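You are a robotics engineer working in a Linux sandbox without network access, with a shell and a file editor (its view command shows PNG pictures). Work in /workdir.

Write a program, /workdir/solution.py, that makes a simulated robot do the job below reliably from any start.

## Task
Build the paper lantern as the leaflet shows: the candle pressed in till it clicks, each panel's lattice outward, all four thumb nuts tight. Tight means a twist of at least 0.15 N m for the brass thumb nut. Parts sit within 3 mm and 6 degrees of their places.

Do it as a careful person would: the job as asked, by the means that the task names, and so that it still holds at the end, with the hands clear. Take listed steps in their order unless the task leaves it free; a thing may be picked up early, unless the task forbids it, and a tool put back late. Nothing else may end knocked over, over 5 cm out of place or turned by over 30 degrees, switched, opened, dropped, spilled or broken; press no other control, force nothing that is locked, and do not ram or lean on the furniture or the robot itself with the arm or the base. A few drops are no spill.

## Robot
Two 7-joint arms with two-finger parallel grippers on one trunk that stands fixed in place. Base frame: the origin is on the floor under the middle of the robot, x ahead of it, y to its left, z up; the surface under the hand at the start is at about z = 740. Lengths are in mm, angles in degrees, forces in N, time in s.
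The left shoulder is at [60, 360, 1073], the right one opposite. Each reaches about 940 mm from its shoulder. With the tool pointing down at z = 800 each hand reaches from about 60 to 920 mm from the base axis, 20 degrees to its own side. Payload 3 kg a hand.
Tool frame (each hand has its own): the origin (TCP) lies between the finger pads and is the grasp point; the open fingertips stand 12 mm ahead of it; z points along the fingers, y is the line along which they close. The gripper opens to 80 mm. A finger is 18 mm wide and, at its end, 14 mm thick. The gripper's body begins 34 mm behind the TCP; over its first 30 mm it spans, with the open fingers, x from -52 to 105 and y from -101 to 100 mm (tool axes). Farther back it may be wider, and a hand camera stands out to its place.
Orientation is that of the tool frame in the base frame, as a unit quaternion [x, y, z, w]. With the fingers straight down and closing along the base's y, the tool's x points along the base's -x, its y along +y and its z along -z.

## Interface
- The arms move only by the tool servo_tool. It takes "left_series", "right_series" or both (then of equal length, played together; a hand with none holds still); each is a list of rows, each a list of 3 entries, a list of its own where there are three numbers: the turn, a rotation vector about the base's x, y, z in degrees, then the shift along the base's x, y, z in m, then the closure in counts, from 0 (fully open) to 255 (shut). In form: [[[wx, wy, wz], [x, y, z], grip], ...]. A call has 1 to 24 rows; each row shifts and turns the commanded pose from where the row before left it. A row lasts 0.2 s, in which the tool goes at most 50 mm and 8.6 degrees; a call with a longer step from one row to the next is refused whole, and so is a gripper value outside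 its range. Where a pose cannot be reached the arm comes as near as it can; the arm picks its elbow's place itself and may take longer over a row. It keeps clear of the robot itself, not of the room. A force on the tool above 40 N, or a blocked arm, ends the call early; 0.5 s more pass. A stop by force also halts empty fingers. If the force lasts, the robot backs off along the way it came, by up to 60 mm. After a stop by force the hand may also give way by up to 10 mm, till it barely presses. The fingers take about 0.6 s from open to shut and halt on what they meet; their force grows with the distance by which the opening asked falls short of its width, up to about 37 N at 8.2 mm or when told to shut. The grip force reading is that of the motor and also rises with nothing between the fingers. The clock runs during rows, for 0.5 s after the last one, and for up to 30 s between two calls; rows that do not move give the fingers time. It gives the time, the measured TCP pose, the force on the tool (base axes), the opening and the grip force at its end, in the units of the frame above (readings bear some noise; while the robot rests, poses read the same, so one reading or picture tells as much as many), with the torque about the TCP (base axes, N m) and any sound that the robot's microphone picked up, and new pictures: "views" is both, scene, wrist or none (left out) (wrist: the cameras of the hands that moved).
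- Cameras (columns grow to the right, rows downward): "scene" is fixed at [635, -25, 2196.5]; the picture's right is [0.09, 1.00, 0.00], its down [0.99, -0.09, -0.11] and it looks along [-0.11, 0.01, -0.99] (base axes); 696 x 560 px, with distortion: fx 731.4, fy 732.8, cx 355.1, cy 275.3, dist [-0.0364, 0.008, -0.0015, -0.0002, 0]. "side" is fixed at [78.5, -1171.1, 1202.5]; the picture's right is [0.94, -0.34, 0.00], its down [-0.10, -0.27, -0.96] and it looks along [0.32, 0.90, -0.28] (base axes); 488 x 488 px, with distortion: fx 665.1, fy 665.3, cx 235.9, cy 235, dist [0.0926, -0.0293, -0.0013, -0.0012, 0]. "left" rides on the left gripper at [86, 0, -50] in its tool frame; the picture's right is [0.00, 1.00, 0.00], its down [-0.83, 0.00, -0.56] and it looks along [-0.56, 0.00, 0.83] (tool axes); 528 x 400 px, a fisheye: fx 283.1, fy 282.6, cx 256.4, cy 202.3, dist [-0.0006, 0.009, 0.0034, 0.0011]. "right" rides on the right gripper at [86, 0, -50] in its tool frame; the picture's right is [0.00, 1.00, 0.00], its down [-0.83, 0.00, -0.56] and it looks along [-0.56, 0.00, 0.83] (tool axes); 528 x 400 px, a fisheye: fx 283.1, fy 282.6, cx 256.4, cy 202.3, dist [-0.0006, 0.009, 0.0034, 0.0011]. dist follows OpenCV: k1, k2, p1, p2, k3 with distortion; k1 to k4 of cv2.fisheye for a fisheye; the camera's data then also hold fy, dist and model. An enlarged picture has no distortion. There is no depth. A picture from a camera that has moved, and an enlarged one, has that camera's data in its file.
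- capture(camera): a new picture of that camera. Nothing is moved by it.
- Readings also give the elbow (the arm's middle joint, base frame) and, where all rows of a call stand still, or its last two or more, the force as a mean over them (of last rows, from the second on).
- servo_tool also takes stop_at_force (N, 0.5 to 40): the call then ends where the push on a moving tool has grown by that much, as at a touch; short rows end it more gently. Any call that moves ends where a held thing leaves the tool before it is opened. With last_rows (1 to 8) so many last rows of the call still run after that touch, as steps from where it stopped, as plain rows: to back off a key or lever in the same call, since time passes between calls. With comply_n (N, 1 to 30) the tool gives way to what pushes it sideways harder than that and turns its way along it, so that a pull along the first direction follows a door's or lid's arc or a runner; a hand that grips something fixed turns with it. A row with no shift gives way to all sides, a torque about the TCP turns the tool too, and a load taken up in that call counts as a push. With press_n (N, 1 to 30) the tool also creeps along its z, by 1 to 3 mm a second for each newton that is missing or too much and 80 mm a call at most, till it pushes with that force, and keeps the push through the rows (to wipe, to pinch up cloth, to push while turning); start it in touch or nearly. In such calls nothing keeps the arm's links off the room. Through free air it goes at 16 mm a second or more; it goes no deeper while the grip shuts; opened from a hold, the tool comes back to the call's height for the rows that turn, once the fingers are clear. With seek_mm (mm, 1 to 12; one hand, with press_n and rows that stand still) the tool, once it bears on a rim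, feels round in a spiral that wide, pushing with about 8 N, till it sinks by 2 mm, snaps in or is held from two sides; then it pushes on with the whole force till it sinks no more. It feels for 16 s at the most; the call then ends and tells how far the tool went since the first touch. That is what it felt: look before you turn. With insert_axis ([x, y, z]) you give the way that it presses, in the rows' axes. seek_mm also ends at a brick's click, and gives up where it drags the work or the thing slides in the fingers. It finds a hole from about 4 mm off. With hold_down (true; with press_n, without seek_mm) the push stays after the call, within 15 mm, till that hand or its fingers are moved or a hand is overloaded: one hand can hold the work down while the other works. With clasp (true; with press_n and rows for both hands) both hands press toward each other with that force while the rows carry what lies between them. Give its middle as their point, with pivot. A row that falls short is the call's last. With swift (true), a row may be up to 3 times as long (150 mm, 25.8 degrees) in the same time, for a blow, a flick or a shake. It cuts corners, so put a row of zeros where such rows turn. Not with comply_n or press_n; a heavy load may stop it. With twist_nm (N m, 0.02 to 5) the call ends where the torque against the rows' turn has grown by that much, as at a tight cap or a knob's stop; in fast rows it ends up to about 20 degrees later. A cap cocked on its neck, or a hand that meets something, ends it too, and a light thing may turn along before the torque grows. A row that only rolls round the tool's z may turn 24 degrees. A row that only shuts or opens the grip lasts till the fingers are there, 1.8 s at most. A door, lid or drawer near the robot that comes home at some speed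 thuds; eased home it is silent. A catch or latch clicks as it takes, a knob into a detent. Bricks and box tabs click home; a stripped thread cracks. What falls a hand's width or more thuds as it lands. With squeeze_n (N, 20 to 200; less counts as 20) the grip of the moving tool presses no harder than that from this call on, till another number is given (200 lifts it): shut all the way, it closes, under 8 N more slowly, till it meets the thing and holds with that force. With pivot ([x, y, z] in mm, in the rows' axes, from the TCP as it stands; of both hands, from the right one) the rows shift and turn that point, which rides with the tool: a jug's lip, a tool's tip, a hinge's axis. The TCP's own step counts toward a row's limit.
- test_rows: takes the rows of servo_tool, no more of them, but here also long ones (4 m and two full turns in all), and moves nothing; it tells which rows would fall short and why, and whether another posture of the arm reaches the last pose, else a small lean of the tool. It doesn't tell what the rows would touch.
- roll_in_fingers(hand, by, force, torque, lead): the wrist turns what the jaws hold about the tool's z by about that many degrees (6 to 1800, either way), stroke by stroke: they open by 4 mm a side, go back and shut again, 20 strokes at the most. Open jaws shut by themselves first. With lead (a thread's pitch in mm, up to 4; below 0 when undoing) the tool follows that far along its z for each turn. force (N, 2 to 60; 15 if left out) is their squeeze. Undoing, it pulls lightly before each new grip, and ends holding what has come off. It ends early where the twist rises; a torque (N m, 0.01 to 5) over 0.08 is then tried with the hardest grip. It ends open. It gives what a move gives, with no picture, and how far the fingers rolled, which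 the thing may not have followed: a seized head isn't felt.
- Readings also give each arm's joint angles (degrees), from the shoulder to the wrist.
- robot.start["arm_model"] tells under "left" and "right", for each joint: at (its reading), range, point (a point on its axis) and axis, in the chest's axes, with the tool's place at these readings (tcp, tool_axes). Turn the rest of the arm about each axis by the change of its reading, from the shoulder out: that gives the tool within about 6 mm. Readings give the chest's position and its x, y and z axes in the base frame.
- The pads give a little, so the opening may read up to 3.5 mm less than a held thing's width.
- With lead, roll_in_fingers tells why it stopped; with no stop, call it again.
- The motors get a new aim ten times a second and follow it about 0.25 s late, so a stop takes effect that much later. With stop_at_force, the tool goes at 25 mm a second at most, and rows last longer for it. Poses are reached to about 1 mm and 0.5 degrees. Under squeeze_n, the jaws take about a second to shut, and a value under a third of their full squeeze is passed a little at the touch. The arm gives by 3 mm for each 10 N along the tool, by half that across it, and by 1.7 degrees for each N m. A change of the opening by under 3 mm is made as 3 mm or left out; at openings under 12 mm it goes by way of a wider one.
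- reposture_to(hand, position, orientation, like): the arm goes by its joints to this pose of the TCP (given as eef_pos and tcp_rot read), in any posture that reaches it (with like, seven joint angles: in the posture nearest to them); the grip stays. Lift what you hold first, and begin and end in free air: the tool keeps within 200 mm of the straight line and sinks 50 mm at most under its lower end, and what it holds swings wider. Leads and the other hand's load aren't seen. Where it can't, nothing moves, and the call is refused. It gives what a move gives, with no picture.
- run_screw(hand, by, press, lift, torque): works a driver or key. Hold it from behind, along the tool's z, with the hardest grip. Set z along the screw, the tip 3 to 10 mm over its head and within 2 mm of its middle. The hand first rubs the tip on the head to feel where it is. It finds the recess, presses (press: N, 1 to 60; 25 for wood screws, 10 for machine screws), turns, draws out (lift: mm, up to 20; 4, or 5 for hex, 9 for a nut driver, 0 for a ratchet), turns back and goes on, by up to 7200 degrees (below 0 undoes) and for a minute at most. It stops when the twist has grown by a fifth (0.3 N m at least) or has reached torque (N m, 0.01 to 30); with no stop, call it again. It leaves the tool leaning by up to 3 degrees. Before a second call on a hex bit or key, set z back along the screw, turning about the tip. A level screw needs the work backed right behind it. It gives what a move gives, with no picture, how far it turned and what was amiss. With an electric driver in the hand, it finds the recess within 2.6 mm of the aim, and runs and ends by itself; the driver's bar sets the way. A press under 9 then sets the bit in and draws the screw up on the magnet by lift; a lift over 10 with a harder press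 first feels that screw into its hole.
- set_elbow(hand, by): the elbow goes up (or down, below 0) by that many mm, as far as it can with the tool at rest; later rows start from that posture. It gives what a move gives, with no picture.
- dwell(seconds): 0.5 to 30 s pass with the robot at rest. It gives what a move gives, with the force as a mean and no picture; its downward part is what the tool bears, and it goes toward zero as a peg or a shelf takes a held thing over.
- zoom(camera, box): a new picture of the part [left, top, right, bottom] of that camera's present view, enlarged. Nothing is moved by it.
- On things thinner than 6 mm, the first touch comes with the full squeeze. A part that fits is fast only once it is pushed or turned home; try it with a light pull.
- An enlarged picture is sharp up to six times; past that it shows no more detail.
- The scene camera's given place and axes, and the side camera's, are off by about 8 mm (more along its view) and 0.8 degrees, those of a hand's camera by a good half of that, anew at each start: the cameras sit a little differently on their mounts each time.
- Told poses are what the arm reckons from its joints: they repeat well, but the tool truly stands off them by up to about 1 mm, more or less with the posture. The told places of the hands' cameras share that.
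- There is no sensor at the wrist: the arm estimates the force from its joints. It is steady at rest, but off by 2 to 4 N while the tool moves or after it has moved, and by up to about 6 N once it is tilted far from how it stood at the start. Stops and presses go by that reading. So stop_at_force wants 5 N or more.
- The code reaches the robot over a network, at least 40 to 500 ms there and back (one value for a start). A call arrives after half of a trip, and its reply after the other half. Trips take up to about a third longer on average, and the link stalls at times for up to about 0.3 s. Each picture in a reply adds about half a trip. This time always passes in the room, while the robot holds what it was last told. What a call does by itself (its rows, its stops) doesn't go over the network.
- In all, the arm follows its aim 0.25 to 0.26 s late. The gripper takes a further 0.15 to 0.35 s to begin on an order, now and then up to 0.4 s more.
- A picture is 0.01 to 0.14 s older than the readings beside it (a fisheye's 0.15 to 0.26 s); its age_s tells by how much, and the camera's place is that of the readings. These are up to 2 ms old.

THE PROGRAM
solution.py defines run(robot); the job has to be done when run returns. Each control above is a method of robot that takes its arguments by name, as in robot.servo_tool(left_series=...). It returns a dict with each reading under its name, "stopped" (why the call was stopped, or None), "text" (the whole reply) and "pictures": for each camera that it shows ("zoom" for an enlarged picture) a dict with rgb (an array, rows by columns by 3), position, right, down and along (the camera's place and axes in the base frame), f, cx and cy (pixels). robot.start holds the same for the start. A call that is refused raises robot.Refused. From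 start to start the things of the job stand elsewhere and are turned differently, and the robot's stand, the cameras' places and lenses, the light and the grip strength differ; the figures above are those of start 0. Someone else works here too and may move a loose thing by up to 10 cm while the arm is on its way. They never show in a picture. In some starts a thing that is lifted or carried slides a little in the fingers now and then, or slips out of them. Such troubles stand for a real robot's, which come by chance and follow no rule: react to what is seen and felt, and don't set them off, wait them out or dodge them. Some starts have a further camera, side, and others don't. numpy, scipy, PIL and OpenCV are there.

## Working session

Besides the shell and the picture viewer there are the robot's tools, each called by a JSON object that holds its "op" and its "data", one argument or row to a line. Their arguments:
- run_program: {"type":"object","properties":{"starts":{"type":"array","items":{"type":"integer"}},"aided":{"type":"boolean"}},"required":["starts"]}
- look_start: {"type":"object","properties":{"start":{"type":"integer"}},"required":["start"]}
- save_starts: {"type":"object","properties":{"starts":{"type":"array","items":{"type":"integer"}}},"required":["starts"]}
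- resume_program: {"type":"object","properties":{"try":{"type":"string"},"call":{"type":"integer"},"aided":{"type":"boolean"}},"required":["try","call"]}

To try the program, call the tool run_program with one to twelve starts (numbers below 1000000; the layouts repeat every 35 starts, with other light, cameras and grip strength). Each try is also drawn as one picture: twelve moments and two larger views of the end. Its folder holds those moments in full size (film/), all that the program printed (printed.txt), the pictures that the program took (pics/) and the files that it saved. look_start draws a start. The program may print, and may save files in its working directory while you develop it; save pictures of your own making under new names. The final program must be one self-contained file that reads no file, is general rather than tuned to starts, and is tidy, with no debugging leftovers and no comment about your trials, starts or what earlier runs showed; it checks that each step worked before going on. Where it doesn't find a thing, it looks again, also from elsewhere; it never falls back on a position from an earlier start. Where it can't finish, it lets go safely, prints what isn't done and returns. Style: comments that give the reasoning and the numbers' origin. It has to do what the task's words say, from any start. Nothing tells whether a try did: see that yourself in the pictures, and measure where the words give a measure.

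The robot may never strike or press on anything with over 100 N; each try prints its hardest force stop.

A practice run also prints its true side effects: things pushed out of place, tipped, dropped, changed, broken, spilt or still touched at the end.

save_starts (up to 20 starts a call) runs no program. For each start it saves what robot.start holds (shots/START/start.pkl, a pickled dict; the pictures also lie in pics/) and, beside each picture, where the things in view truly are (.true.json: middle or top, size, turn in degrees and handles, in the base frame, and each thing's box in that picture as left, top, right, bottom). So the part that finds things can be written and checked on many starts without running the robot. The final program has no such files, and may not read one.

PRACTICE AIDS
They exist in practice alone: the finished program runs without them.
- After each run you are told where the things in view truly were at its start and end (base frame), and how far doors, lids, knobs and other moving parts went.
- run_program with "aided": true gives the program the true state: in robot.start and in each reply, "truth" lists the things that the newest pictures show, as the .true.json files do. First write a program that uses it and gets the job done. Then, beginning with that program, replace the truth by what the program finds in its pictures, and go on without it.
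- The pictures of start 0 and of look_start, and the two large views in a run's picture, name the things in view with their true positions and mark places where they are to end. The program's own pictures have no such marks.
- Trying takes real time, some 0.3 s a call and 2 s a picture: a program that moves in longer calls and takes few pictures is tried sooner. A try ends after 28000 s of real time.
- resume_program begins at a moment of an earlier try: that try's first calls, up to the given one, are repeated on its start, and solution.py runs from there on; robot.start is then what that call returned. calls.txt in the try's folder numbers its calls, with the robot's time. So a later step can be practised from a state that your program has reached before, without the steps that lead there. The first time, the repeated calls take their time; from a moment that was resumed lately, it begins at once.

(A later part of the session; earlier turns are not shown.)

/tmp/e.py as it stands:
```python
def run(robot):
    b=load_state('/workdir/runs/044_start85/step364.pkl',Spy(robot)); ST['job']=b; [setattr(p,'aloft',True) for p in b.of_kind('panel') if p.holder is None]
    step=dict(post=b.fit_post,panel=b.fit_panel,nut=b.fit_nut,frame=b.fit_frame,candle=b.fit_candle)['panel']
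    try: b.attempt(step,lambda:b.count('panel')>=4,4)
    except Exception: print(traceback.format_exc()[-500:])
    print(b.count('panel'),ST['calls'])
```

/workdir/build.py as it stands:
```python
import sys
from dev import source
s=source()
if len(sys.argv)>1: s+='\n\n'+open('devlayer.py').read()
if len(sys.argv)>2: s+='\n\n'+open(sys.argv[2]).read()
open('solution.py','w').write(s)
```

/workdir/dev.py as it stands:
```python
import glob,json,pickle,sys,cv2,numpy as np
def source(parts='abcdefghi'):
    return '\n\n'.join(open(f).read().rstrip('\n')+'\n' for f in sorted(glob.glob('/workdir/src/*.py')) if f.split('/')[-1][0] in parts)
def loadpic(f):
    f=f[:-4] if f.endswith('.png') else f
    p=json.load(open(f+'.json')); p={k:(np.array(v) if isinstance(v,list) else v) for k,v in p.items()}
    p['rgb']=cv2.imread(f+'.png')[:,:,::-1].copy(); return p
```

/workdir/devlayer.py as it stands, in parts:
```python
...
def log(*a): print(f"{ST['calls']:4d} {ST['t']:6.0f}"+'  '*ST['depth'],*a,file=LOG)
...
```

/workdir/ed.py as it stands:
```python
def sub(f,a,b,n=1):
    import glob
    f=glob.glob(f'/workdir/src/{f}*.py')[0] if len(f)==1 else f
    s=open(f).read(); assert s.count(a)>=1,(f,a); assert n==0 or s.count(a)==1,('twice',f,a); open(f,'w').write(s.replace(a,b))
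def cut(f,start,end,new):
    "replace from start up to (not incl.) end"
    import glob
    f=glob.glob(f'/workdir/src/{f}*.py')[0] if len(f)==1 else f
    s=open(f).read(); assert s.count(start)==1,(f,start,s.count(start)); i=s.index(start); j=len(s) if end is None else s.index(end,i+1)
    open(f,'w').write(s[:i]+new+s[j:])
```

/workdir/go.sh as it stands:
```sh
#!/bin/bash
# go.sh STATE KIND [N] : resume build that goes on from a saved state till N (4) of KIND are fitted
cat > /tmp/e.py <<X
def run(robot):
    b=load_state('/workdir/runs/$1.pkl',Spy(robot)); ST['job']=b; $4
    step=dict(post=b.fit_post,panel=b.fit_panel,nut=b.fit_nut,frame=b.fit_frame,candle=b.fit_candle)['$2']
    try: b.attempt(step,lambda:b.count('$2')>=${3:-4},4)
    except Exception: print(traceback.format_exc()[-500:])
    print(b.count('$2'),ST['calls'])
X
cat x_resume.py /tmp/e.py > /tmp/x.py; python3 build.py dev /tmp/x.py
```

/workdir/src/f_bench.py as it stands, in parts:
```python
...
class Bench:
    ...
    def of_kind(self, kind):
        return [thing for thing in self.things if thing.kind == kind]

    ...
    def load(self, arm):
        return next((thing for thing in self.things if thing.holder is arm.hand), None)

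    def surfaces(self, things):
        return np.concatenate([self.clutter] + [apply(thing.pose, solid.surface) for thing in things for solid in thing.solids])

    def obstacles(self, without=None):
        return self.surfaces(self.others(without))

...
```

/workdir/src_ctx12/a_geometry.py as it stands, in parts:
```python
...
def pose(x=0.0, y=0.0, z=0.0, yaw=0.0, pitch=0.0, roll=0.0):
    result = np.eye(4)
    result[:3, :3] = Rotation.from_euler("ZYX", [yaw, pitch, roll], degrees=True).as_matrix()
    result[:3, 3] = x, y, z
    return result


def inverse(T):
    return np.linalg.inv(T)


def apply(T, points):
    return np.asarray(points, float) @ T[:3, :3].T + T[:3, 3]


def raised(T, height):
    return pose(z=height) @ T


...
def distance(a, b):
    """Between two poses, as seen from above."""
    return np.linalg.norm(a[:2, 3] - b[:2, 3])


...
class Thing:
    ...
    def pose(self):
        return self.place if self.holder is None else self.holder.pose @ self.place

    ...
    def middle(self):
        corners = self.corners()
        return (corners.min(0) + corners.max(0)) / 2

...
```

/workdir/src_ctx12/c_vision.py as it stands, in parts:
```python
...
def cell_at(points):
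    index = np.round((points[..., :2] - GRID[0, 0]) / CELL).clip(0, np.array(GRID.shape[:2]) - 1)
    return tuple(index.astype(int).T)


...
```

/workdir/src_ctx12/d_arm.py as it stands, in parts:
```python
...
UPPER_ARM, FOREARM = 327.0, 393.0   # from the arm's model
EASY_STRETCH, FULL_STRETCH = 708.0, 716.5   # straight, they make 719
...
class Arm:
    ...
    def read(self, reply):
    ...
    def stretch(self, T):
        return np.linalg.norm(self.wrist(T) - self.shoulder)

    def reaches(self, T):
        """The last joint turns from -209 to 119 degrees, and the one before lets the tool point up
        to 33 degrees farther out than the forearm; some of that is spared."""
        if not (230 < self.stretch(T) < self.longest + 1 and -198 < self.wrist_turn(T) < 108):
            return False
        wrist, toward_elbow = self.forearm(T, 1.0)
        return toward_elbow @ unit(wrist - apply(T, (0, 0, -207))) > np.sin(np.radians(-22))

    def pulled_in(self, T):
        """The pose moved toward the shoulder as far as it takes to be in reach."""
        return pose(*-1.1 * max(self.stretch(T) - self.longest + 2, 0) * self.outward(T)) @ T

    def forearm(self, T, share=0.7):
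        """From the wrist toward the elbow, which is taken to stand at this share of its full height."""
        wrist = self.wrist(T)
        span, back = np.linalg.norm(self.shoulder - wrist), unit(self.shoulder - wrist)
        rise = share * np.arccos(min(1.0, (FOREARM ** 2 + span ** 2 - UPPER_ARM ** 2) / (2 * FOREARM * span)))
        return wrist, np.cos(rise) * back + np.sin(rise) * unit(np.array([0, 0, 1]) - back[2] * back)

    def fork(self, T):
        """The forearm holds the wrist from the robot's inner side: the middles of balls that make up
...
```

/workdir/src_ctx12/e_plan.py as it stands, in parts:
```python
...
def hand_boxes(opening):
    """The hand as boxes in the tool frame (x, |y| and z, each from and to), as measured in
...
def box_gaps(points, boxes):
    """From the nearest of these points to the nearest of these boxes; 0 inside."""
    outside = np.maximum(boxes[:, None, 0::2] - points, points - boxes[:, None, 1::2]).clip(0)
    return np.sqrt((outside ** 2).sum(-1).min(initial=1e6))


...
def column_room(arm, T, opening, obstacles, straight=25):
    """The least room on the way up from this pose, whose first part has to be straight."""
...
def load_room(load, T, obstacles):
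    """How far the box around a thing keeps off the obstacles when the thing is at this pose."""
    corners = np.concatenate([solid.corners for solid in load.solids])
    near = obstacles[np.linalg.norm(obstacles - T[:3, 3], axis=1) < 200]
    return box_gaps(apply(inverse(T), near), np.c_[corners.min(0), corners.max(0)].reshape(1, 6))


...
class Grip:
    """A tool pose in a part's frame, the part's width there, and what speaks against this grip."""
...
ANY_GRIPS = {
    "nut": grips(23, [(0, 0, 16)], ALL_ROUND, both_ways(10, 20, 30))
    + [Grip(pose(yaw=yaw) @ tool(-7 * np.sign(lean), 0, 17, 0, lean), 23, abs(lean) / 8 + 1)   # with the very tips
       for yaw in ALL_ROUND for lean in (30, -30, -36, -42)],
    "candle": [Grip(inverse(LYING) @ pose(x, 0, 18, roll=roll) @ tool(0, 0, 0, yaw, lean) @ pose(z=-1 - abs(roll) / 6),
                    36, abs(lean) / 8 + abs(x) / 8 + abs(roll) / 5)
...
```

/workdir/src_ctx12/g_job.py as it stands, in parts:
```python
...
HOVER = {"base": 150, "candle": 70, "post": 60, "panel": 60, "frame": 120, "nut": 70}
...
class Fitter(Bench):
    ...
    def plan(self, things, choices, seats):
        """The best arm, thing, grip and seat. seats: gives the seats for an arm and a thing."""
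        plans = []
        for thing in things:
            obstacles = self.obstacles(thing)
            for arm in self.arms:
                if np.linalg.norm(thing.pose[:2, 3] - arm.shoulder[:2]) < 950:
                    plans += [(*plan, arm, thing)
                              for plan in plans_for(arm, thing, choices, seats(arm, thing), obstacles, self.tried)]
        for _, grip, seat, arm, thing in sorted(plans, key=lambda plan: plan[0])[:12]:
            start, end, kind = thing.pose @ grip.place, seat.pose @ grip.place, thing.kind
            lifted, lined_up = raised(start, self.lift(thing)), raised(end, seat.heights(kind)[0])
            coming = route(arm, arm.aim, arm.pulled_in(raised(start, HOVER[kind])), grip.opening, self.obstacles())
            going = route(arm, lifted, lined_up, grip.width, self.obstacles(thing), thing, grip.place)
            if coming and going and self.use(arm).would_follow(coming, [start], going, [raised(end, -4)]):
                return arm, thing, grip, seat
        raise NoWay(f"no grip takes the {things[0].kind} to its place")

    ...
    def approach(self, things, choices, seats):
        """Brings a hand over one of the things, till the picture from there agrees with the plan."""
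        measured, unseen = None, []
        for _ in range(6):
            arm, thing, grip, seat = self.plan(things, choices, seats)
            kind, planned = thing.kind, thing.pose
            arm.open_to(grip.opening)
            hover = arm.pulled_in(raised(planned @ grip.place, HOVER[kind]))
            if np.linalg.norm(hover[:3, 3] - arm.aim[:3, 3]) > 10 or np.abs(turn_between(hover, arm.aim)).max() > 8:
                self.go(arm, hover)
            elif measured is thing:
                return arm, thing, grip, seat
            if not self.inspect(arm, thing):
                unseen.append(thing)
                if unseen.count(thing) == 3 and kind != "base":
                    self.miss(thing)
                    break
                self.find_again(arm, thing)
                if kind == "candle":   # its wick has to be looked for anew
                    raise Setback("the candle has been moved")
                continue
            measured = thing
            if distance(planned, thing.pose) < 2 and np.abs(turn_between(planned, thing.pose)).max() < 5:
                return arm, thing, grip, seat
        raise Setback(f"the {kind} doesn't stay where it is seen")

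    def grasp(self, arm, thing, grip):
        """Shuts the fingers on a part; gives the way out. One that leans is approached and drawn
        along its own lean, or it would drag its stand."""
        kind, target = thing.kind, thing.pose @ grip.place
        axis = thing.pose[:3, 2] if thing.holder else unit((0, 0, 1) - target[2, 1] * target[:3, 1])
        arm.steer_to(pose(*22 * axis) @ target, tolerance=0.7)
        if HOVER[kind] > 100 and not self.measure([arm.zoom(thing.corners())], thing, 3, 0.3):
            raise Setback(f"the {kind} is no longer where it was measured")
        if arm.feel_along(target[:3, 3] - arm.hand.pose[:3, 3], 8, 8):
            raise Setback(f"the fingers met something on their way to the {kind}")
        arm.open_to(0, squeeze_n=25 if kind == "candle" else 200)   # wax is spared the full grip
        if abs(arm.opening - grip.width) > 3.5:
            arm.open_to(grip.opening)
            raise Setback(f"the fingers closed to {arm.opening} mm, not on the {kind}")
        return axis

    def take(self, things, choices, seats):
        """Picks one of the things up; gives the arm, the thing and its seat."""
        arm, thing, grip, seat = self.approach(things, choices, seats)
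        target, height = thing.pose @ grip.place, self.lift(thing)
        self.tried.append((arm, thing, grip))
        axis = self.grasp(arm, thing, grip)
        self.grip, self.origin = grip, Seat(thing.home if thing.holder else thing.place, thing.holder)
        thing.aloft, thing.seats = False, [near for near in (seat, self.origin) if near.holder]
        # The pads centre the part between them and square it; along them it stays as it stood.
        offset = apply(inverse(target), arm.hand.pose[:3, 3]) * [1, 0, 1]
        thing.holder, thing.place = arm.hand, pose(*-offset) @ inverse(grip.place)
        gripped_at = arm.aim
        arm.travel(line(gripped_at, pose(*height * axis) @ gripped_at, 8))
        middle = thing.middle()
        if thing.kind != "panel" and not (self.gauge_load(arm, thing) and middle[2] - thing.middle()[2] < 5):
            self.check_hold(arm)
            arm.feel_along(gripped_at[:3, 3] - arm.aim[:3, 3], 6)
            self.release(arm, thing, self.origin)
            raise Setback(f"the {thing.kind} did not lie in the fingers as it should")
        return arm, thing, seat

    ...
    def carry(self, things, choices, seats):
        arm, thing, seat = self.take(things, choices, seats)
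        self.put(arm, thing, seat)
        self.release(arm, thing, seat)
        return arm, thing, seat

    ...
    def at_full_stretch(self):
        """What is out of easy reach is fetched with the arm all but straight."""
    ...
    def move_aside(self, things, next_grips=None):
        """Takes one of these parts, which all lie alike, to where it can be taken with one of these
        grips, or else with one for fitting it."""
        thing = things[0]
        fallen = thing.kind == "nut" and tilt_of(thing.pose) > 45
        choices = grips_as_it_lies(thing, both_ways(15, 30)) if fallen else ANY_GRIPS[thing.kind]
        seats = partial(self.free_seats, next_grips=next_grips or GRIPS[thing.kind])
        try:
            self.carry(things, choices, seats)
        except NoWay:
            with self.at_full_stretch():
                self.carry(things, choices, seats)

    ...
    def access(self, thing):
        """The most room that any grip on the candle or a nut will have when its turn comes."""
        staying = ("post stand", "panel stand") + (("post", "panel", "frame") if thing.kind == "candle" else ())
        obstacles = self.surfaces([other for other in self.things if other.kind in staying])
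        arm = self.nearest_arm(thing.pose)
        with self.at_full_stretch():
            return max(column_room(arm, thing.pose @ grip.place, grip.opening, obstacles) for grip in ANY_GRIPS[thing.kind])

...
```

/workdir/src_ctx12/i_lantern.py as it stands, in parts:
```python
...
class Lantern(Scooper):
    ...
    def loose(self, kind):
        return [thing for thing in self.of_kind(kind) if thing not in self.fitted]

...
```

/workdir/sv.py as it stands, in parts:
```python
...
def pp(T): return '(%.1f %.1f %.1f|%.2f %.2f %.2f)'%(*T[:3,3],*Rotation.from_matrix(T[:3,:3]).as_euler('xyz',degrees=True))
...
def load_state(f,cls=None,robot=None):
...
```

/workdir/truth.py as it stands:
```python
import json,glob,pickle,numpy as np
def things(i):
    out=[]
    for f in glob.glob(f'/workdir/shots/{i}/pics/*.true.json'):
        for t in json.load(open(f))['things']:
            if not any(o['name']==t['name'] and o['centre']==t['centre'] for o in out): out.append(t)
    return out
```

View /workdir/runs/056_start95/film.png

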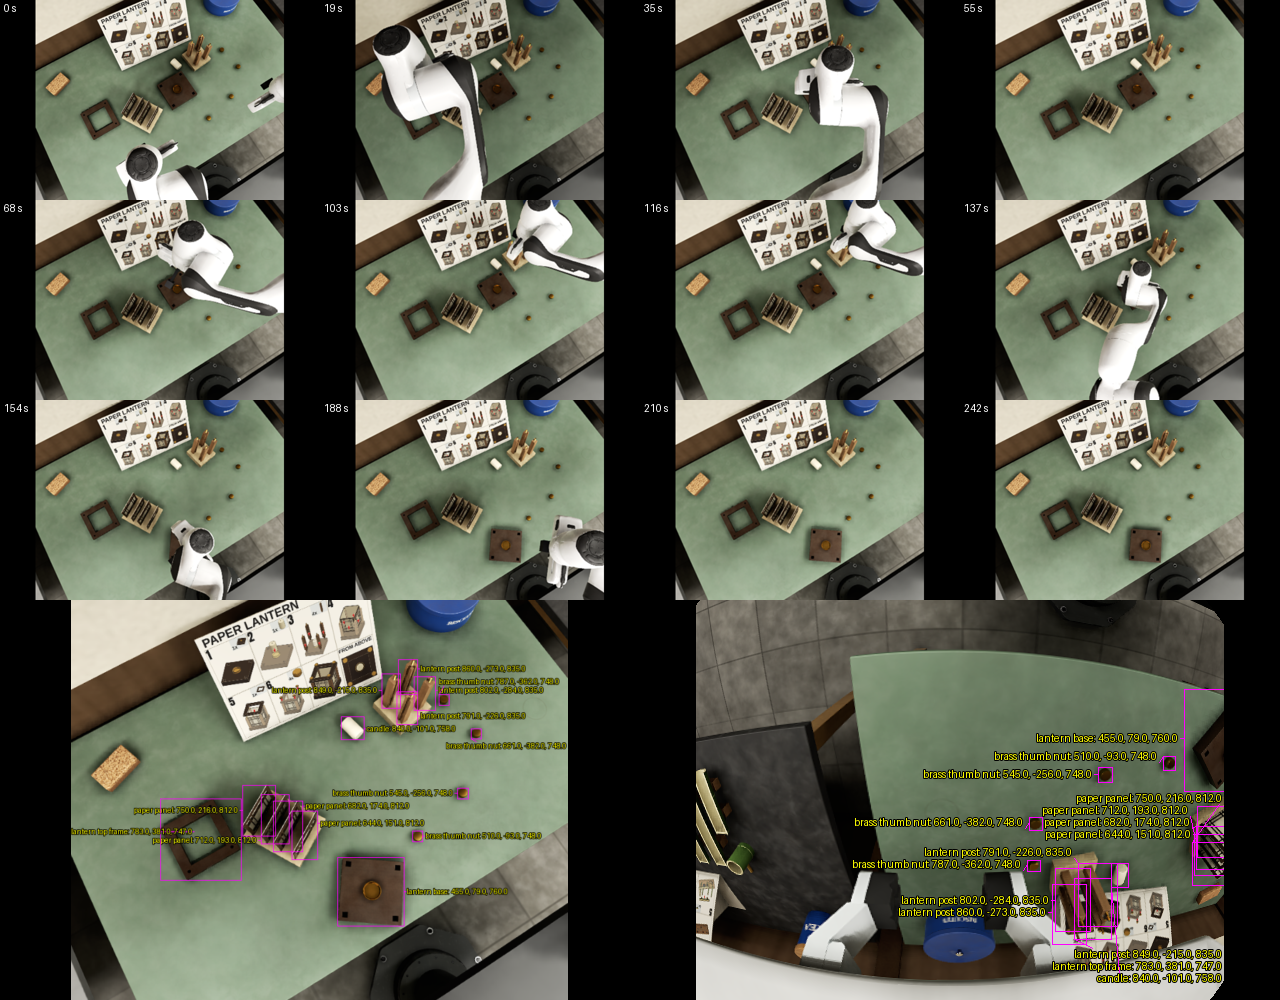

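```bash
cd /workdir; sed -n 75,205p src/e_plan.py; cat t_plan.py; sed -n 1,95p src/d_arm.py
```

```text
    for floor in floors:
        up, over = (raised(T, max(floor + hang - T[2, 3], 0)) for T in (start, goal))
        rising, sinking = (line(a, b) if a[2, 3] != b[2, 3] else [] for a, b in ((start, up), (over, goal)))
        margin = 0 if floor == CLEAR_HEIGHT else 12
        for bulge in (0 * inward, 70 * inward, 60 * aside, -60 * aside, 150 * inward):
            middle = arm.across(up, over, bulge)
            way = [arm.pulled_in(T) for T in rising + middle + sinking]
            margins = [0] * len(rising) + [margin] * len(middle) + [0] * len(sinking)
            if all(room(arm, T, opening, obstacles) > least
                   and (load is None or load_room(load, T @ inverse(grip), obstacles) > 2 + least * slack)
                   for T, least in zip(way, margins)):
                return way
    return None


class Grip:
    """A tool pose in a part's frame, the part's width there, and what speaks against this grip."""

    def __init__(self, place, width, cost):
        self.place, self.width, self.cost = place, width, cost
        self.opening = width + 14 if width > 5 else 12.5   # the panels stand close together


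def grips(width, places, yaws, leans, frame=np.eye(4), cost=0.0):
    """Leaning, and gripping off the first place, are for where nothing else reaches."""
    return [Grip(frame @ tool(*place, yaw, lean), width,
                 cost + abs(lean) / 8 + np.linalg.norm(np.subtract(place, places[0])) / 25)
            for place in places for yaw in yaws for lean in leans]


def both_ways(*angles):
    return [0] + [sign * angle for angle in angles for sign in (-1, 1)]


ALL_ROUND = range(0, 360, 15)
LYING = pose(z=18, pitch=90) @ pose(z=-CANDLE_LENGTH / 2)   # the candle on its side, seen from the table
# The fingertips stand 12 mm ahead of the TCP: these heights keep them 3 mm off what lies below.
GRIPS = {
    "base": [grip for lean in both_ways(10, 20)   # by the cup, which is so low that all its height is needed
             for grip in grips(44, [(0, 0, BASE_TOP + 12.5 + abs(lean) / 8)], ALL_ROUND, [lean])],
    "post": grips(20, [(0, 0, POST_LENGTH - 8)], (0, 90, 180, 270), both_ways(8, 16, 24, 32, 40)),
    # A deep grip is the safer one. The camera has to look past the panel's end, to see its lower corner.
    "panel": [grip for depth, cost in ((15, 0), (9, 1.5), (4.5, 4)) for grip in
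              grips(4.5, [(x, 0, PANEL_HEIGHT - depth) for x in both_ways(15, 30)], (0, 180), both_ways(8, 16, 24, 32), cost=cost)
              if abs((grip.place @ MOUNT)[0, 3]) > 70],
    "frame": [grip for side in (0, 90, 180, 270) for grip in
              grips(26, [(x, 62, 15.5) for x in both_ways(20)], (0, 180), both_ways(10, 20), pose(yaw=side))],
    "nut": grips(23, [(0, 0, 15), (0, 0, 18.5)], ALL_ROUND, [0]),   # upright, to be turned about the tool's axis
    # Taken at a slant while it lies, the candle comes upright at the opposite slant.
    "candle": [Grip(tool(-1, 0, 35, 0, lean), 36, abs(lean - 45) / 8) for lean in (45, 40, 50)]
    + grips(36, [(0, 0, 42)], range(0, 360, 30), both_ways(20), cost=2),   # if it has landed on its foot
}
# For merely moving a part to a better place. Beside the posts the hand may have room only along
# the candle; it is then taken by its ends, above the wick.
ANY_GRIPS = {
    "nut": grips(23, [(0, 0, 16)], ALL_ROUND, both_ways(10, 20, 30))
    + [Grip(pose(yaw=yaw) @ tool(-7 * np.sign(lean), 0, 17, 0, lean), 23, abs(lean) / 8 + 1)   # with the very tips
       for yaw in ALL_ROUND for lean in (30, -30, -36, -42)],
    "candle": [Grip(inverse(LYING) @ pose(x, 0, 18, roll=roll) @ tool(0, 0, 0, yaw, lean) @ pose(z=-1 - abs(roll) / 6),
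                    36, abs(lean) / 8 + abs(x) / 8 + abs(roll) / 5)
               for x in both_ways(17) for roll in both_ways(12, 24) for yaw in (0, 180) for lean in both_ways(15, 30, 42)]
    + [Grip(inverse(LYING) @ pose(z=18) @ tool(0, 0, 0, yaw, lean) @ pose(z=-15.5), CANDLE_LENGTH, 3 + abs(lean) / 8)
       for yaw in (90, 270) for lean in both_ways(15, 30, 42)],
    "frame": GRIPS["frame"],
    "post": [grip for side in (0, 90, 180, 270) for grip in
             grips(20, [(z, 0, 6) for z in (65, 35, 95, 5, 120)], (0, 180), both_ways(15, 30), pose(yaw=side, pitch=-90))],
}
# A fallen post is taken at a slant, like the candle, and by the side that is up.
UPRIGHTING = [Grip(pose(yaw=side) @ tool(-lean / 7, 0, POST_LENGTH - 18, 0, lean), 20, lean / 20)
              for side in (0, 90, 180, 270) for lean in (0, 20, 32, 45, 50)]
TIPPING = (-46, 32)   # the leans at which the plug and the camera just clear the table
# Heights over its seat at which a part is lined up: just over where it first meets anything.
# A post may have slid; a panel has to pass the studs' tips first, then the tops of the grooves.
LINE_UP = {"candle": (28,), "post": (44, 24), "panel": (158, 134), "frame": (27,), "nut": (16,)}


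def grips_as_it_lies(nut, leans):
    """Grips across a nut's flange, however it lies. With the tool at a slant the fingers stay a
    little short, so that their tips still clear the table when the slant is reversed."""
    axis, middle = nut.pose[:3, 2], apply(nut.pose, (0, 0, 10.5))
    yaws = range(0, 360, 20) if abs(axis[2]) > 0.7 else np.degrees(np.arctan2(axis[1], axis[0])) + np.array([0, 180])
    floor = nut.corners()[:, 2].min()
    return [Grip(inverse(nut.pose) @ pose(*middle[:2], floor, yaw) @ tool(-4 * np.sign(lean), 0, 16, 0, lean), 23, abs(lean) / 20)
            for yaw in yaws for lean in leans]


class Seat(Thing):
    """Where a part is to go, in the lantern, a stand or on the table, and what speaks against this place."""

    def __init__(self, place, holder=None, cost=0.0):
        super().__init__("seat", place, holder, [])
        self.cost = cost
        self.in_lantern = holder is not None and holder.kind == "base"

    def heights(self, kind):
        return LINE_UP[kind] if self.in_lantern or kind == "post" else (25,)

    def taking(self, thing, grip):
        return self


class TiltedSeat(Seat):
    """Its place is that of the tool: the part is set on the table below, as it then hangs."""

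    def taking(self, thing, grip):
        place = self.place @ inverse(grip.place)
        lowest = min(apply(place, solid.corners)[:, 2].min() for solid in thing.solids)
        if tilt_of(place) < tilt_of(thing.pose) - 65:
            return Seat(raised(place, TABLE - lowest), cost=self.cost)
        return None


def plans_for(arm, thing, choices, seats, obstacles, tried):
    """Ways (cost, grip, seat) in which this arm can take the thing and set it down. A grip that has
    been tried on it counts as worse."""
    plans = []
    costs = {grip: grip.cost + 1.2 * tried.count((arm, thing, grip)) for grip in choices}
    for grip in sorted(choices, key=costs.get):
        if plans and costs[grip] > min(plan[0] for plan in plans):
            break
        start = thing.pose @ grip.place
        start_room = column_room(arm, start, grip.opening, obstacles)
        for seat in filter(None, [seat.taking(thing, grip) for seat in seats if start_room > 0]):
            end = seat.pose @ grip.place
            end_room = column_room(arm, end, grip.opening, obstacles, seat.heights(thing.kind)[0])
            if end_room > 0:
                # Room counts most; then a short way for the last joint, well within its range.
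                turns = np.array([arm.wrist_turn(start), arm.wrist_turn(end)]) + 40
                strain = np.ptp(turns) / 300 + (np.abs(turns) / 400 + (np.abs(turns) - 100).clip(0) / 80).sum()
                plans.append((costs[grip] + seat.cost + 5 / (1 + start_room) + 5 / (1 + end_room) + strain, grip, seat))
    return plans
# offline planner test: motion and vision stubbed
from tw import *
import time,sys
class FakeRobot:
    def __init__(s,i): s.start=pickle.load(open(f'shots/{i}/start.pkl','rb'))
    def test_rows(s,**k): return {}
    class Refused(Exception): pass
class Fake(Lantern):
    def survey(s):
        W=tworld(s.i); s.things=W; s.base=s.of_kind('base')[0]
        for k in('post','panel'):
            for t in s.of_kind(k): t.hand_to(s.of_kind(k+' stand')[0])
        s.table=(GRID[...,0]>s.edge)&(np.abs(GRID[...,1])<720)
        A,B=pickle.load(open('leaf.pkl','rb'))[s.i]; d=unit(B-A)
        if s.i==7: A=B-420*d
        u,v=(GRID-A)@d,(GRID-A)@(d[::-1]*[1,-1]); cells=(u>-5-.05*v)&(u<425+.05*v)&(v>-5)&(v<330)
        s.raise_clutter(cells); s.table&=~cells
        for a in s.arms: a.aim=tool(400,560*a.side,1120)
        s.surveyed=True
    def go(s,arm,goal):
        load=s.load(arm); grip=None if load is None else inverse(load.place)
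        way=route(arm,arm.aim,goal,arm.opening,s.obstacles(arm.hand),load,grip)
        if way is None: raise Setback('no way')
        arm.aim=goal; arm.hand.pose=goal; s.top=max(T[2,3] for T in way)
    def take(s,things,choices,seats):
        arm,thing,s.grip,seat=s.plan(things,choices,seats); grip=s.grip.place
        arm.opening=s.grip.opening; arm.closure=int(255*(1-arm.opening/80))
        s.go(arm,arm.pulled_in(raised(thing.pose@grip,HOVER[thing.kind])))
        T=thing.pose@grip; ob=s.obstacles(thing); E=seat.pose@grip
        s.log+=f' {arm.name[0]}:{thing.kind}{"" if seat.holder else "*"}'+(f'/{tilt_of(pose(pitch=180)@T):.0f}' if T[2,2]>-.999 else '')
        if s.grip.width==55: s.log+='ends'
        if thing.kind=='panel' and grip[2,3]>118: s.log+='^'
        r=min(column_room(arm,T,arm.opening,ob),column_room(arm,E,arm.opening,ob))
        if r<2.9 and thing.kind not in('base',): s.log+=f'(r{r:.1f})'
        arm.hand.pose=T; h=s.lift(thing); thing.hand_to(arm.hand); arm.aim=arm.hand.pose=raised(T,h); arm.opening=s.grip.width; arm.closure=255
        return arm,thing,seat
    def put(s,arm,thing,seat):
        if thing.kind=='panel': s.show_to_camera(arm,thing,seat)
        s.go(arm,raised(seat.pose@inverse(thing.place),seat.heights(thing.kind)[0])); arm.aim=arm.hand.pose=seat.pose@inverse(thing.place)
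        if thing.kind=='base': s.log+=f'[{seat.pose[0,3]:.0f},{seat.pose[1,3]:.0f},top{s.top:.0f}]'
    def approach(s,things,choices,seats):
        arm,thing,grip,seat=s.plan(things,choices,seats); s.log+=f' SLIDE{seat.pose[:2,3]-thing.pose[:2,3]}{np.round((thing.pose@grip.place)[:3,1],1)}'
        arm.move=lambda *a,**k:None; arm.open_to=lambda *a,**k:None
        return arm,thing,grip,seat
    def grasp(s,*a): pass
    def rise(s,*a): pass
    def gauge_load(s,*a): return True
    def release(s,arm,thing,seat):
        thing.hand_to(seat.holder); thing.pose=seat.pose; arm.opening=s.grip.opening; arm.aim=arm.hand.pose=arm.pulled_in(raised(arm.aim,HOVER[thing.kind]))
    def inspect(s,*a): return True
    def calibrate(s,arm): pass
    def look_over(s,arm,thing,judge,lookouts): s.go(arm,arm.lookout(thing.middle(),*lookouts[0])); return 0
    def press_candle(s,arm,c): s.fitted.append(c)
    def sort_out_panels(s): s.panels_sorted=True
    def attempt(s,step,done,tries):
        for _ in range(tries):
            try: step()
            except Detour: pass
            if done(): return
        raise GiveUp('again')
    def fit_nut(s):
        places = [pose(PITCH * i, PITCH * j, NUT_SEAT, yaw) for i, j in CORNERS for yaw in (0, 120, 240)]
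        arm,nut,seat=s.fit_part('nut',places)
        s.release(arm,nut,seat); s.fitted.append(nut)
for i in map(int,sys.argv[2:] if __name__=="__main__" else []):
    f=Fake(FakeRobot(i)); f.i=i; f.log=''; f.edge=int(sys.argv[1]); t=time.time()
    try: f.build()
    except (Setback,GiveUp) as e: f.log+=' FAIL'
    print(i,f.log.replace('r:','').replace('l:panel','P').replace('post','p').replace('nut','n'),f'{time.time()-t:.0f}s',flush=True)
# ---------------------------------------------------------------------------------------------
# An arm
# ---------------------------------------------------------------------------------------------

UPPER_ARM, FOREARM = 327.0, 393.0   # from the arm's model
EASY_STRETCH, FULL_STRETCH = 708.0, 716.5   # straight, they make 719
STRIDE = 35.0                       # a row may go 50 mm and 8.6 degrees


class Setback(Exception):
    """A step did not work out; it may be tried again."""


def between(start, end, share):
    result = np.eye(4)
    result[:3, :3] = Rotation.from_rotvec(turn_between(start, end) * share, degrees=True).as_matrix() @ start[:3, :3]
    result[:3, 3] = start[:3, 3] + (end[:3, 3] - start[:3, 3]) * share
    return result


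def line(start, end, step=STRIDE):
    """The poses on the straight way, one for each row."""
    count = int(max(np.linalg.norm(end[:3, 3] - start[:3, 3]) / step, np.linalg.norm(turn_between(start, end)) / 8)) + 1
    return [between(start, end, (k + 1) / count) for k in range(count)]


class Arm:
    def __init__(self, robot, name):
        self.robot, self.name = robot, name
        self.side = 1 if name == "left" else -1
        self.shoulder = np.array([60.0, 360.0 * self.side, 1073.0])
        self.parking = tool(400, 560 * self.side, 1120)      # out of the other arm's way and of its camera's sight
        self.hand = Thing("hand", np.eye(4), solids=[])      # holds what the fingers hold
        self.mount = Thing("camera", MOUNT, solids=[])
        self.balance = self.lens = None
        self.own_view = self.tips = None                     # a picture of the fingertips, and their model
        self.closure = 0
        self.longest = EASY_STRETCH
        self.fork_radius = 50.5
        self.clicked = False                                 # whether a click has been heard yet
        self.stuck = False                                   # whether it has fallen short in its present posture
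        self.read(robot.start)
        self.easy_posture = self.joints
        # Rows count from the pose last commanded, and the joints stick by up to 0.5 mm short of
        # that, so the commanded pose is kept apart from the measured one.
        self.aim = self.hand.pose

    def read(self, reply):
        measured = pose(*reply[self.name + "_eef_pos"])
        measured[:3, :3] = Rotation.from_quat(reply[self.name + "_tcp_rot"]).as_matrix()
        self.hand.pose = measured
        self.opening = reply[self.name + "_opening"]
        self.squeeze = reply[self.name + "_finger_force"]
        self.torque = np.array(reply[self.name + "_ft_torque"])
        self.joints = list(reply[self.name + "_joint angles"])
        self.clicked |= "snap" in (reply.get("heard") or "")
        self.reply = reply

    def rows(self, path, start):
        return {self.name + "_series": [
            [turn_between(a, b).tolist(), ((b[:3, 3] - a[:3, 3]) / 1000).tolist(), self.closure]
            for a, b in zip([start, *path], path)]}

    def follow(self, path, **options):
        """Goes through these poses; gives why it was stopped, or None."""
        for first in range(0, len(path), 24):
            part = path[first:first + 24]
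            self.read(self.robot.servo_tool(**self.rows(part, self.aim), **options))
            if self.reply["stopped"]:
                self.aim = self.hand.pose
                if "forearm" in self.reply["stopped"]:   # it needs more room than was reckoned
                    self.fork_radius = min(self.fork_radius + 10, 82)
                return self.reply["stopped"]
            self.aim = part[-1]
        return None

    def move(self, target, step=STRIDE, **options):
        return self.follow(line(self.aim, target, step), **options)

    def travel(self, path):
        """Along a way that is meant to be free, till the arm is at rest."""
        stopped = self.follow([*path, path[-1]])
        if stopped:
            raise Setback(f"the {self.name} arm was stopped on its way: {stopped}")
        if np.linalg.norm(self.hand.pose[:3, 3] - self.aim[:3, 3]) > 8:
            self.aim, self.stuck = self.hand.pose, True
            raise Setback(f"the {self.name} arm fell short of its goal")

    def steer_to(self, target, point=(0, 0, 0), tolerance=0.35):
        """Brings a point that rides with the tool over its place at the target pose. The joints
        stick short of their aim, so the aim is shifted by most of what is still missing."""
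        lag = self.aim[:3, 3] - self.hand.pose[:3, 3]
        aim = pose(*lag) @ target
        for _ in range(6):
            stopped = self.follow([*line(self.aim, aim, 10), aim])
```

```bash
cd /workdir; cat > t_acc.py <<'E'
from sv import *
b=load_state(sys.argv[1]); kind=sys.argv[2]
for t in b.things: 
    if t.kind in('post','post stand',kind): print(t.kind,pp(t.pose))
for t in b.loose(kind):
  for arm in b.arms:
    arm.longest=FULL_STRETCH
    R=[]
    for g in ANY_GRIPS[kind]:
        T=t.pose@g.place
        if arm.reaches(T) and arm.reaches(raised(T,25)):
            o=apply(np.eye(4),b.obstacles(t))[len(b.clutter):]
            R.append((column_room(arm,T,g.opening,o),column_room(arm,T,g.opening,b.clutter),g.width,pp(T),round(arm.stretch(T))))
    print(arm.name,len(R),'of',len(ANY_GRIPS[kind]))
    for r in sorted(R,key=lambda r:-(min(r[:2])+.01*r[0]+.001*r[1]))[:5]: print('  %.1f %.1f'%r[:2],*r[2:])
E
python3 t_acc.py runs/056_start95/step42.pkl candle;python3 t_acc.py runs/056_start95/step97.pkl candle; cat tw.py | head -30
```

```text
post stand (818.5 -218.4 740.0|0.00 0.00 5.55)
post (791.8 -250.8 768.0|-0.22 -0.30 5.07)
post (851.4 -245.0 768.0|0.03 -0.53 4.13)
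post (845.8 -185.7 768.0|-0.09 -0.45 5.75)
post (785.8 -191.7 768.0|-0.13 -0.23 4.78)
candle (812.3 -110.4 758.0|-12.77 90.00 0.00)
right 88 of 224
  0.0 99.4 36 (821.9 -108.3 758.8|180.00 -42.00 12.77) 637
  0.0 92.6 36 (822.0 -108.2 758.9|-180.00 30.00 -167.23) 648
  0.0 87.7 36 (822.0 -108.2 758.9|180.00 -30.00 12.77) 648
  0.0 84.5 36 (838.4 -104.5 758.8|180.00 -42.00 12.77) 653
  0.0 81.9 36 (822.3 -108.2 759.0|-180.00 15.00 -167.23) 678
left 0 of 224
post stand (825.5 -253.5 740.0|0.00 0.00 10.62)
post (801.4 -287.8 768.0|-0.22 -0.15 9.35)
post (860.4 -277.0 768.0|-0.41 -0.27 9.96)
post (849.4 -218.7 768.0|-0.49 -0.57 12.23)
post (790.5 -229.8 768.0|-0.30 -0.30 9.26)
candle (812.3 -110.4 758.0|-12.77 90.00 0.00)
right 88 of 224
  0.0 99.4 36 (821.9 -108.3 758.8|180.00 -42.00 12.77) 637
  0.0 92.6 36 (822.0 -108.2 758.9|-180.00 30.00 -167.23) 648
  0.0 87.7 36 (822.0 -108.2 758.9|180.00 -30.00 12.77) 648
  0.0 84.5 36 (838.4 -104.5 758.8|180.00 -42.00 12.77) 653
  0.0 81.9 36 (822.3 -108.2 759.0|-180.00 15.00 -167.23) 678
left 0 of 224
from dev import *
exec(source())
from truth import things as _things
def tworld(i):
    W=[]; T=_things(i); 
    for t in T:
        x,y,z=t['centre']; n=t['name']; a=t['yaw']
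        if n=='lantern base': W.append(Thing('base',pose(x,y,740,a)))
        if n=='lantern top frame': W.append(Thing('frame',pose(x,y,740,a)))
        if n=='brass thumb nut': W.append(Thing('nut',pose(x,y,740,a)))
        if n=='lantern post': W.append(Thing('post',pose(x,y,768,a)))
        if n=='paper panel': W.append(Thing('panel',pose(x,y,748,a)))
        if n=='candle': W.append(Thing('candle',pose(x,y,758,a+180)@pose(pitch=90)@pose(z=-27.5)))
    for k,n,m in (('post stand','lantern post',0),('panel stand','paper panel',0)):
        P=[t for t in T if t['name']==n]; c=np.mean([t['centre'] for t in P],0)
        W.append(Thing(k,pose(c[0],c[1],740,P[0]['yaw'])))
    return W
def draw(view,things,scale=1):
    im=np.clip(view.rgb,0,255).astype(np.uint8)[:,:,::-1].copy()
    if scale!=1: im=cv2.resize(im,None,fx=scale,fy=scale,interpolation=cv2.INTER_CUBIC)
    for t in things:
        T=t.pose; P=apply(T,np.concatenate([s.edge_points for s in t.solids])); G=np.concatenate([s.edge_tangents for s in t.solids])@T[:3,:3].T
        e=find_edges(view,P,G,things,0.8)
        if e is None: continue
        uv=(view.project(P[e[0]])+.5)*scale-.5
        for (u,v),w in zip(uv,e[4]): cv2.circle(im,(int(round(u)),int(round(v))),0 if scale*view.lens.focal[0]<700 else 1,(255,255,0) if w>0 else (255,0,255),-1)
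    return im
def mkgroup(kind):
    t=Thing(kind,pose(600,0,740)); g=[t]
    if kind=='post stand': g+=[Thing('post',pose(30*i,30*j,28),t) for i,j in CORNERS]<sys>:0: UserWarning: Gimbal lock detected. Setting third angle to zero since it is not possible to uniquely determine all angles.
<sys>:0: UserWarning: Gimbal lock detected. Setting third angle to zero since it is not possible to uniquely determine all angles.
```

```bash
cd /workdir; sed -n 95,249p src/d_arm.py | grep -n "def " ; sed -n '/def forearm/,/def heading/p' src/d_arm.py | head -70; cat >> t_acc.py <<'E'
arm=b.arms[0]; t=b.loose(kind)[0]; ob=b.obstacles(t); R=[]
for g in ANY_GRIPS[kind]:
    T=t.pose@g.place
    if arm.reaches(T) and arm.reaches(raised(T,25)):
        out=[]
        for h in (0, 15, 35, 60, 90, 130, 180):
            U=arm.pulled_in(raised(T,h)); wrist,te=arm.forearm(U); al=np.clip((ob-wrist)@te,0,FOREARM)
            fa=np.linalg.norm(ob-wrist-np.outer(al,te),axis=1).min()-75; fk=cdist(arm.fork(U),ob).min()-arm.fork_radius
            L=apply(inverse(U),ob); L[:,1]=abs(L[:,1]); bx=hand_boxes(g.opening)
            ex=np.stack([bx[:, 0:2], bx[:, [3, 3]] * [-1, 1], bx[:, 4:6]], 1) * U[2, :3, None]
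            out.append((fa,fk,box_gaps(L,bx[:-1]),box_gaps(L,bx[-1:]),U[2,3]+ex.min(2).sum(1).min()-741))
        R.append((np.min(out,0),g.width,pp(T)))
for r in sorted(R,key=lambda r:-r[0].clip(None,3).sum())[:12]: print(*r)
E
python3 t_acc.py runs/056_start95/step97.pkl candle 2>/dev/null| tail -12
```

```text
12:    def feel_along(self, shift, force, last=14.0):
19:    def sink_to(self, target, force, last=14.0):
25:    def open_to(self, width, **options):
33:    def roll(self, by, torque):
39:    def wound_up(self):
44:    def reposture(self, T):
49:    def twist_in_steps(self, steps):
59:    def outward(self, T):
62:    def heading(self, T):
65:    def wrist_turn(self, T):
69:    def wrist(self, T):
75:    def stretch(self, T):
78:    def reaches(self, T):
86:    def pulled_in(self, T):
90:    def forearm(self, T, share=0.7):
97:    def fork(self, T):
106:    def across(self, start, end, bulge):
121:    def lookout(self, point, turn, height, short=86.0):
126:    def would_follow(self, *legs):
135:    def view(self, picture):
142:    def look(self):
145:    def zoom(self, points, margin=8):
    def forearm(self, T, share=0.7):
        """From the wrist toward the elbow, which is taken to stand at this share of its full height."""
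        wrist = self.wrist(T)
        span, back = np.linalg.norm(self.shoulder - wrist), unit(self.shoulder - wrist)
        rise = share * np.arccos(min(1.0, (FOREARM ** 2 + span ** 2 - UPPER_ARM ** 2) / (2 * FOREARM * span)))
        return wrist, np.cos(rise) * back + np.sin(rise) * unit(np.array([0, 0, 1]) - back[2] * back)

    def fork(self, T):
        """The forearm holds the wrist from the robot's inner side: the middles of balls that make up
        that bulge. The arm picks its elbow's place itself, which swings them round the tool."""
        behind = T[:3, 3] - 207 * T[:3, 2]
        back = unit(self.wrist(T) - behind)
        inner = self.side * np.cross(back, T[:3, 2])
        swung = np.outer(np.exp(1j * np.radians([5, -10, -25])), [88, 88 + 40j, 88 + 80j]).ravel()
        return behind + np.outer(swung.real, back) + np.outer(swung.imag, inner)

    def across(self, start, end, bulge):
        """A way that turns the last joint within its range and bulges by this much (x, y)."""
        first = self.wrist_turn(start)
        if distance(start, self.aim) < 1:   # near the joint's ends only its reading tells which of them it is
            first += 360 * round((self.joints[6] - first) / 360)
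        turn = self.side * (self.wrist_turn(end) - first) + self.heading(end) - self.heading(start)
        unturned = turned(end, -turn)
        count = 1 + int(max((np.linalg.norm(end[:3, 3] - start[:3, 3]) + 3 * np.linalg.norm(bulge)) / STRIDE,
                            (abs(turn) + np.linalg.norm(turn_between(start, unturned))) / 8))
        way = []
        for share in np.arange(1, count + 1) / count:
            T = turned(between(start, unturned, share), turn * share)
            way.append(pose(*bulge * np.sin(np.pi * share)) @ T)
        return way

    def lookout(self, point, turn, height, short=86.0):
        """The upright tool at this wrist turn and height, its camera that far short of the point."""
        yaw = self.heading(pose(*point)) + self.side * turn
        return self.pulled_in(pose(*point[:2], height, yaw) @ tool(MOUNT[0, 3] - short, 0, 0))

    def would_follow(self, *legs):
        """The robot's own word on a way. It takes 24 rows and two full turns, so it is told every
        few poses of each leg, and the leg's end."""
        step = max(3, 1 + sum(map(len, legs)) // (24 - len(legs)))
        path = [T for leg in legs for T in leg[::-step][::-1]]
        turns = np.cumsum([np.linalg.norm(turn_between(a, b)) for a, b in zip([self.aim, *path], path)])
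        verdict = self.robot.test_rows(**self.rows(path[:np.searchsorted(turns, 700)], self.aim))
        return not any("fall short" in key for key in verdict)

    def view(self, picture):
        if self.balance is None:
            self.balance, self.lens = colour_balance(picture), Lens(picture)
        view = View(picture, self.mount, self.balance, hand_solids(self.opening))
        self.hand.pose = view.tool   # the camera's data tell it with more digits
        return view

    def look(self):
        return self.view(self.robot.capture(camera=self.name)["pictures"][self.name])

    def zoom(self, points, margin=8):
        """An enlarged picture of these points, or the wide one if they fill most of it."""
        lens = self.lens
        pixels = lens.project(apply(inverse(self.hand.pose @ self.mount.pose), points))
        pixels = np.clip(pixels, 0, lens.size)
        half = np.maximum(np.ptp(pixels, axis=0) / 2 + margin, 36)
        if (half > 0.42 * lens.size).any():
            return self.look()
        middle = np.clip((pixels.min(0) + pixels.max(0)) / 2, half, lens.size - half)
        part = [int(v) for v in (*(middle - half), *(middle + half))]
        return self.view(self.robot.zoom(camera=self.name, box=part)["pictures"]["zoom"])
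[37.02 29.72  0.   32.3   4.87] 36 (838.8 -104.4 759.0|-180.00 15.00 -167.23)
[54.13 47.56  0.   32.3   4.07] 36 (838.6 -104.5 758.9|-180.00 30.00 -167.23)
[37.02 29.72  0.   32.3   4.87] 36 (838.8 -104.4 759.0|180.00 -15.00 12.77)
[54.13 47.56  0.   32.3   4.07] 36 (838.6 -104.5 758.9|180.00 -30.00 12.77)
[70.07 67.2   0.   32.3   3.63] 36 (838.4 -104.5 758.8|180.00 -42.00 12.77)
[45.85 39.51  0.   32.3   4.87] 36 (822.3 -108.2 759.0|-180.00 15.00 -167.23)
[66.79 62.03  0.   32.3   4.07] 36 (822.0 -108.2 758.9|-180.00 30.00 -167.23)
[45.85 39.51  0.   32.3   4.87] 36 (822.3 -108.2 759.0|180.00 -15.00 12.77)
[66.79 62.03  0.   32.3   4.07] 36 (822.0 -108.2 758.9|180.00 -30.00 12.77)
[72.32 62.6   0.   32.3   3.63] 36 (821.9 -108.3 758.8|180.00 -42.00 12.77)
[30.2  22.57  0.   32.3   4.87] 36 (855.4 -100.7 759.0|-180.00 15.00 -167.23)
[42.54 33.98  0.   32.3   4.07] 36 (855.2 -100.7 758.9|-180.00 30.00 -167.23)
```

```bash
cd /workdir; cat > /tmp/p.py <<'E'
from ed import *
sub('e','''    """A tool pose in a part's frame, the part's width there, and what speaks against this grip."""

    def __init__(self, place, width, cost):
        self.place, self.width, self.cost = place, width, cost
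        self.opening = width + 14 if width > 5 else 12.5   # the panels stand close together
''','''    """A tool pose in a part's frame, the part's width there, and what speaks against this grip.
    The hand may come down that far aside, wide open; the jaws then draw the part to their middle."""

    def __init__(self, place, width, cost, aside=0.0):
        self.place, self.start, self.width, self.cost = place, place @ pose(y=aside), width, cost
        self.opening = 80.0 if aside else width + 14 if width > 5 else 12.5   # the panels stand close together
''')
sub('e','''def both_ways(''','''def with_off_centre(choices):
    """For a part so near to something tall that the hand has no room right over it."""
    return choices + [Grip(grip.place, grip.width, grip.cost + 5, side * (35 - grip.width / 2))
                      for grip in choices for side in (-1, 1)]


def both_ways(''')
sub('e','''        start = thing.pose @ grip.place
        start_room''','''        start = thing.pose @ grip.start
        start_room''')
sub('g','''            start, end, kind = thing.pose @ grip.place, seat''','''            start, end, kind = thing.pose @ grip.start, seat''')
sub('g','''raised(planned @ grip.place, HOVER''','''raised(planned @ grip.start, HOVER''')
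sub('g','''kind, target = thing.kind, thing.pose @ grip.place''','''kind, target = thing.kind, thing.pose @ grip.start''')
sub('g','''target, height = thing.pose @ grip.place, self.lift''','''target, height = thing.pose @ grip.start, self.lift''')
sub('g','''            with self.at_full_stretch():
                self.carry(things, choices, seats)''','''            with self.at_full_stretch():
                self.carry(things, with_off_centre(choices), seats)''')
E
python3 /tmp/p.py
cat > t_mc.py <<'E'
from sv import *
import warnings; warnings.simplefilter('ignore')
runs={}
for d in sorted(glob.glob('runs/0[3-9]*_start*')):
    fs=sorted(glob.glob(d+'/step*.pkl'),key=lambda f:int(re.findall(r'(\d+)\.pkl',f)[0]))
    if fs and 'survey' in open(d+'/log.txt').read(3000) and 'heights' in pickle.load(open(fs[0],'rb')): runs[int(d.split('start')[1])%35]=fs[0]
rng=np.random.default_rng(int(sys.argv[1]))
def acc(b,t,ch):
    st=("post stand","panel stand")+(("post","panel","frame") if t.kind=='candle' else ())
    ob=b.surfaces([o for o in b.things if o.kind in st]); best=0
    for arm in b.arms:
        arm.longest=FULL_STRETCH
        if distance(t.pose,pose(*arm.shoulder))>950: continue
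        for g in ch:
            best=max(best,column_room(arm,t.pose@g.start,g.opening,ob))
            if best>2.5: return best
    return best
tot=np.zeros((2,3))
for L in sorted(runs)[int(sys.argv[1])::2]:
    b=load_state(runs[L]); out=''
    for t in b.of_kind('candle')+b.of_kind('nut'):
        P=t.pose; ob=b.obstacles(t); k=int(t.kind=='nut')
        for n in range(9 if t.kind=='candle' else 3):
            if n:
                a=rng.uniform(0,360); t.pose=pose(*pose(yaw=a)[:3,0]*rng.uniform(40,100))@P
                if load_room(t,t.pose,ob)<8 or not b.table[cell_at(t.middle())]: continue
            a1=acc(b,t,ANY_GRIPS[t.kind]); a2=a1 if a1>2.5 else acc(b,t,with_off_centre(ANY_GRIPS[t.kind]))
            if n: tot[k]+=1,a1==0,a2==0
            if a1<2 and (n==0 or a2<1): out+=f' {t.kind}{"*"*(n>0)}({t.middle()[0]:.0f},{t.middle()[1]:.0f}):{a1:.1f}/{a2:.1f}'
        t.pose=P
    print(L,out,flush=True)
print(tot)
E
(timeout 560 python3 t_mc.py 0 > /tmp/a0 2>&1 & timeout 560 python3 t_mc.py 1 > /tmp/a1 2>&1; wait); cat /tmp/a0 /tmp/a1
```

```text
4 
6 
8 
10 
12 
14 
16  nut(920,-162):0.0/0.0 nut*(961,-187):0.0/0.0 nut*(960,-143):0.0/0.0
18  candle*(955,-216):0.0/0.0 candle*(964,-117):0.0/0.0
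20 
22 
24 
26 
[[58.  3.  2.]
 [79.  2.  2.]]
5  nut*(971,-319):0.0/0.0
7 
9 
11 
13 
15 
17 
19 
21 
23 
25  candle(839,-104):0.0/0.0 candle*(879,-108):0.0/0.0 candle*(880,-86):0.0/0.0
27 
[[80.  3.  2.]
 [69.  2.  1.]]
```

```bash
cd /workdir; cat > /tmp/p.py <<'E'
from ed import *
sub('g','''            return max(column_room(arm, thing.pose @ grip.place, grip.opening, obstacles) for grip in ANY_GRIPS[thing.kind])''',
'''            return max(column_room(arm, thing.pose @ grip.start, grip.opening, obstacles)
                       for grip in with_off_centre(ANY_GRIPS[thing.kind]))''')
E
python3 /tmp/p.py; ./go.sh 056_start95/step97 candle 1; grep -n "" runs/056_start95/calls.txt | sed -n 95,100p
```

```text
95:95 208.2 s servo_tool
96:96 210.2 s servo_tool
97:97 217.1 s reposture_to
98:98 222.5 s servo_tool
99:99 223.5 s servo_tool
100:100 223.7 s zoom
```

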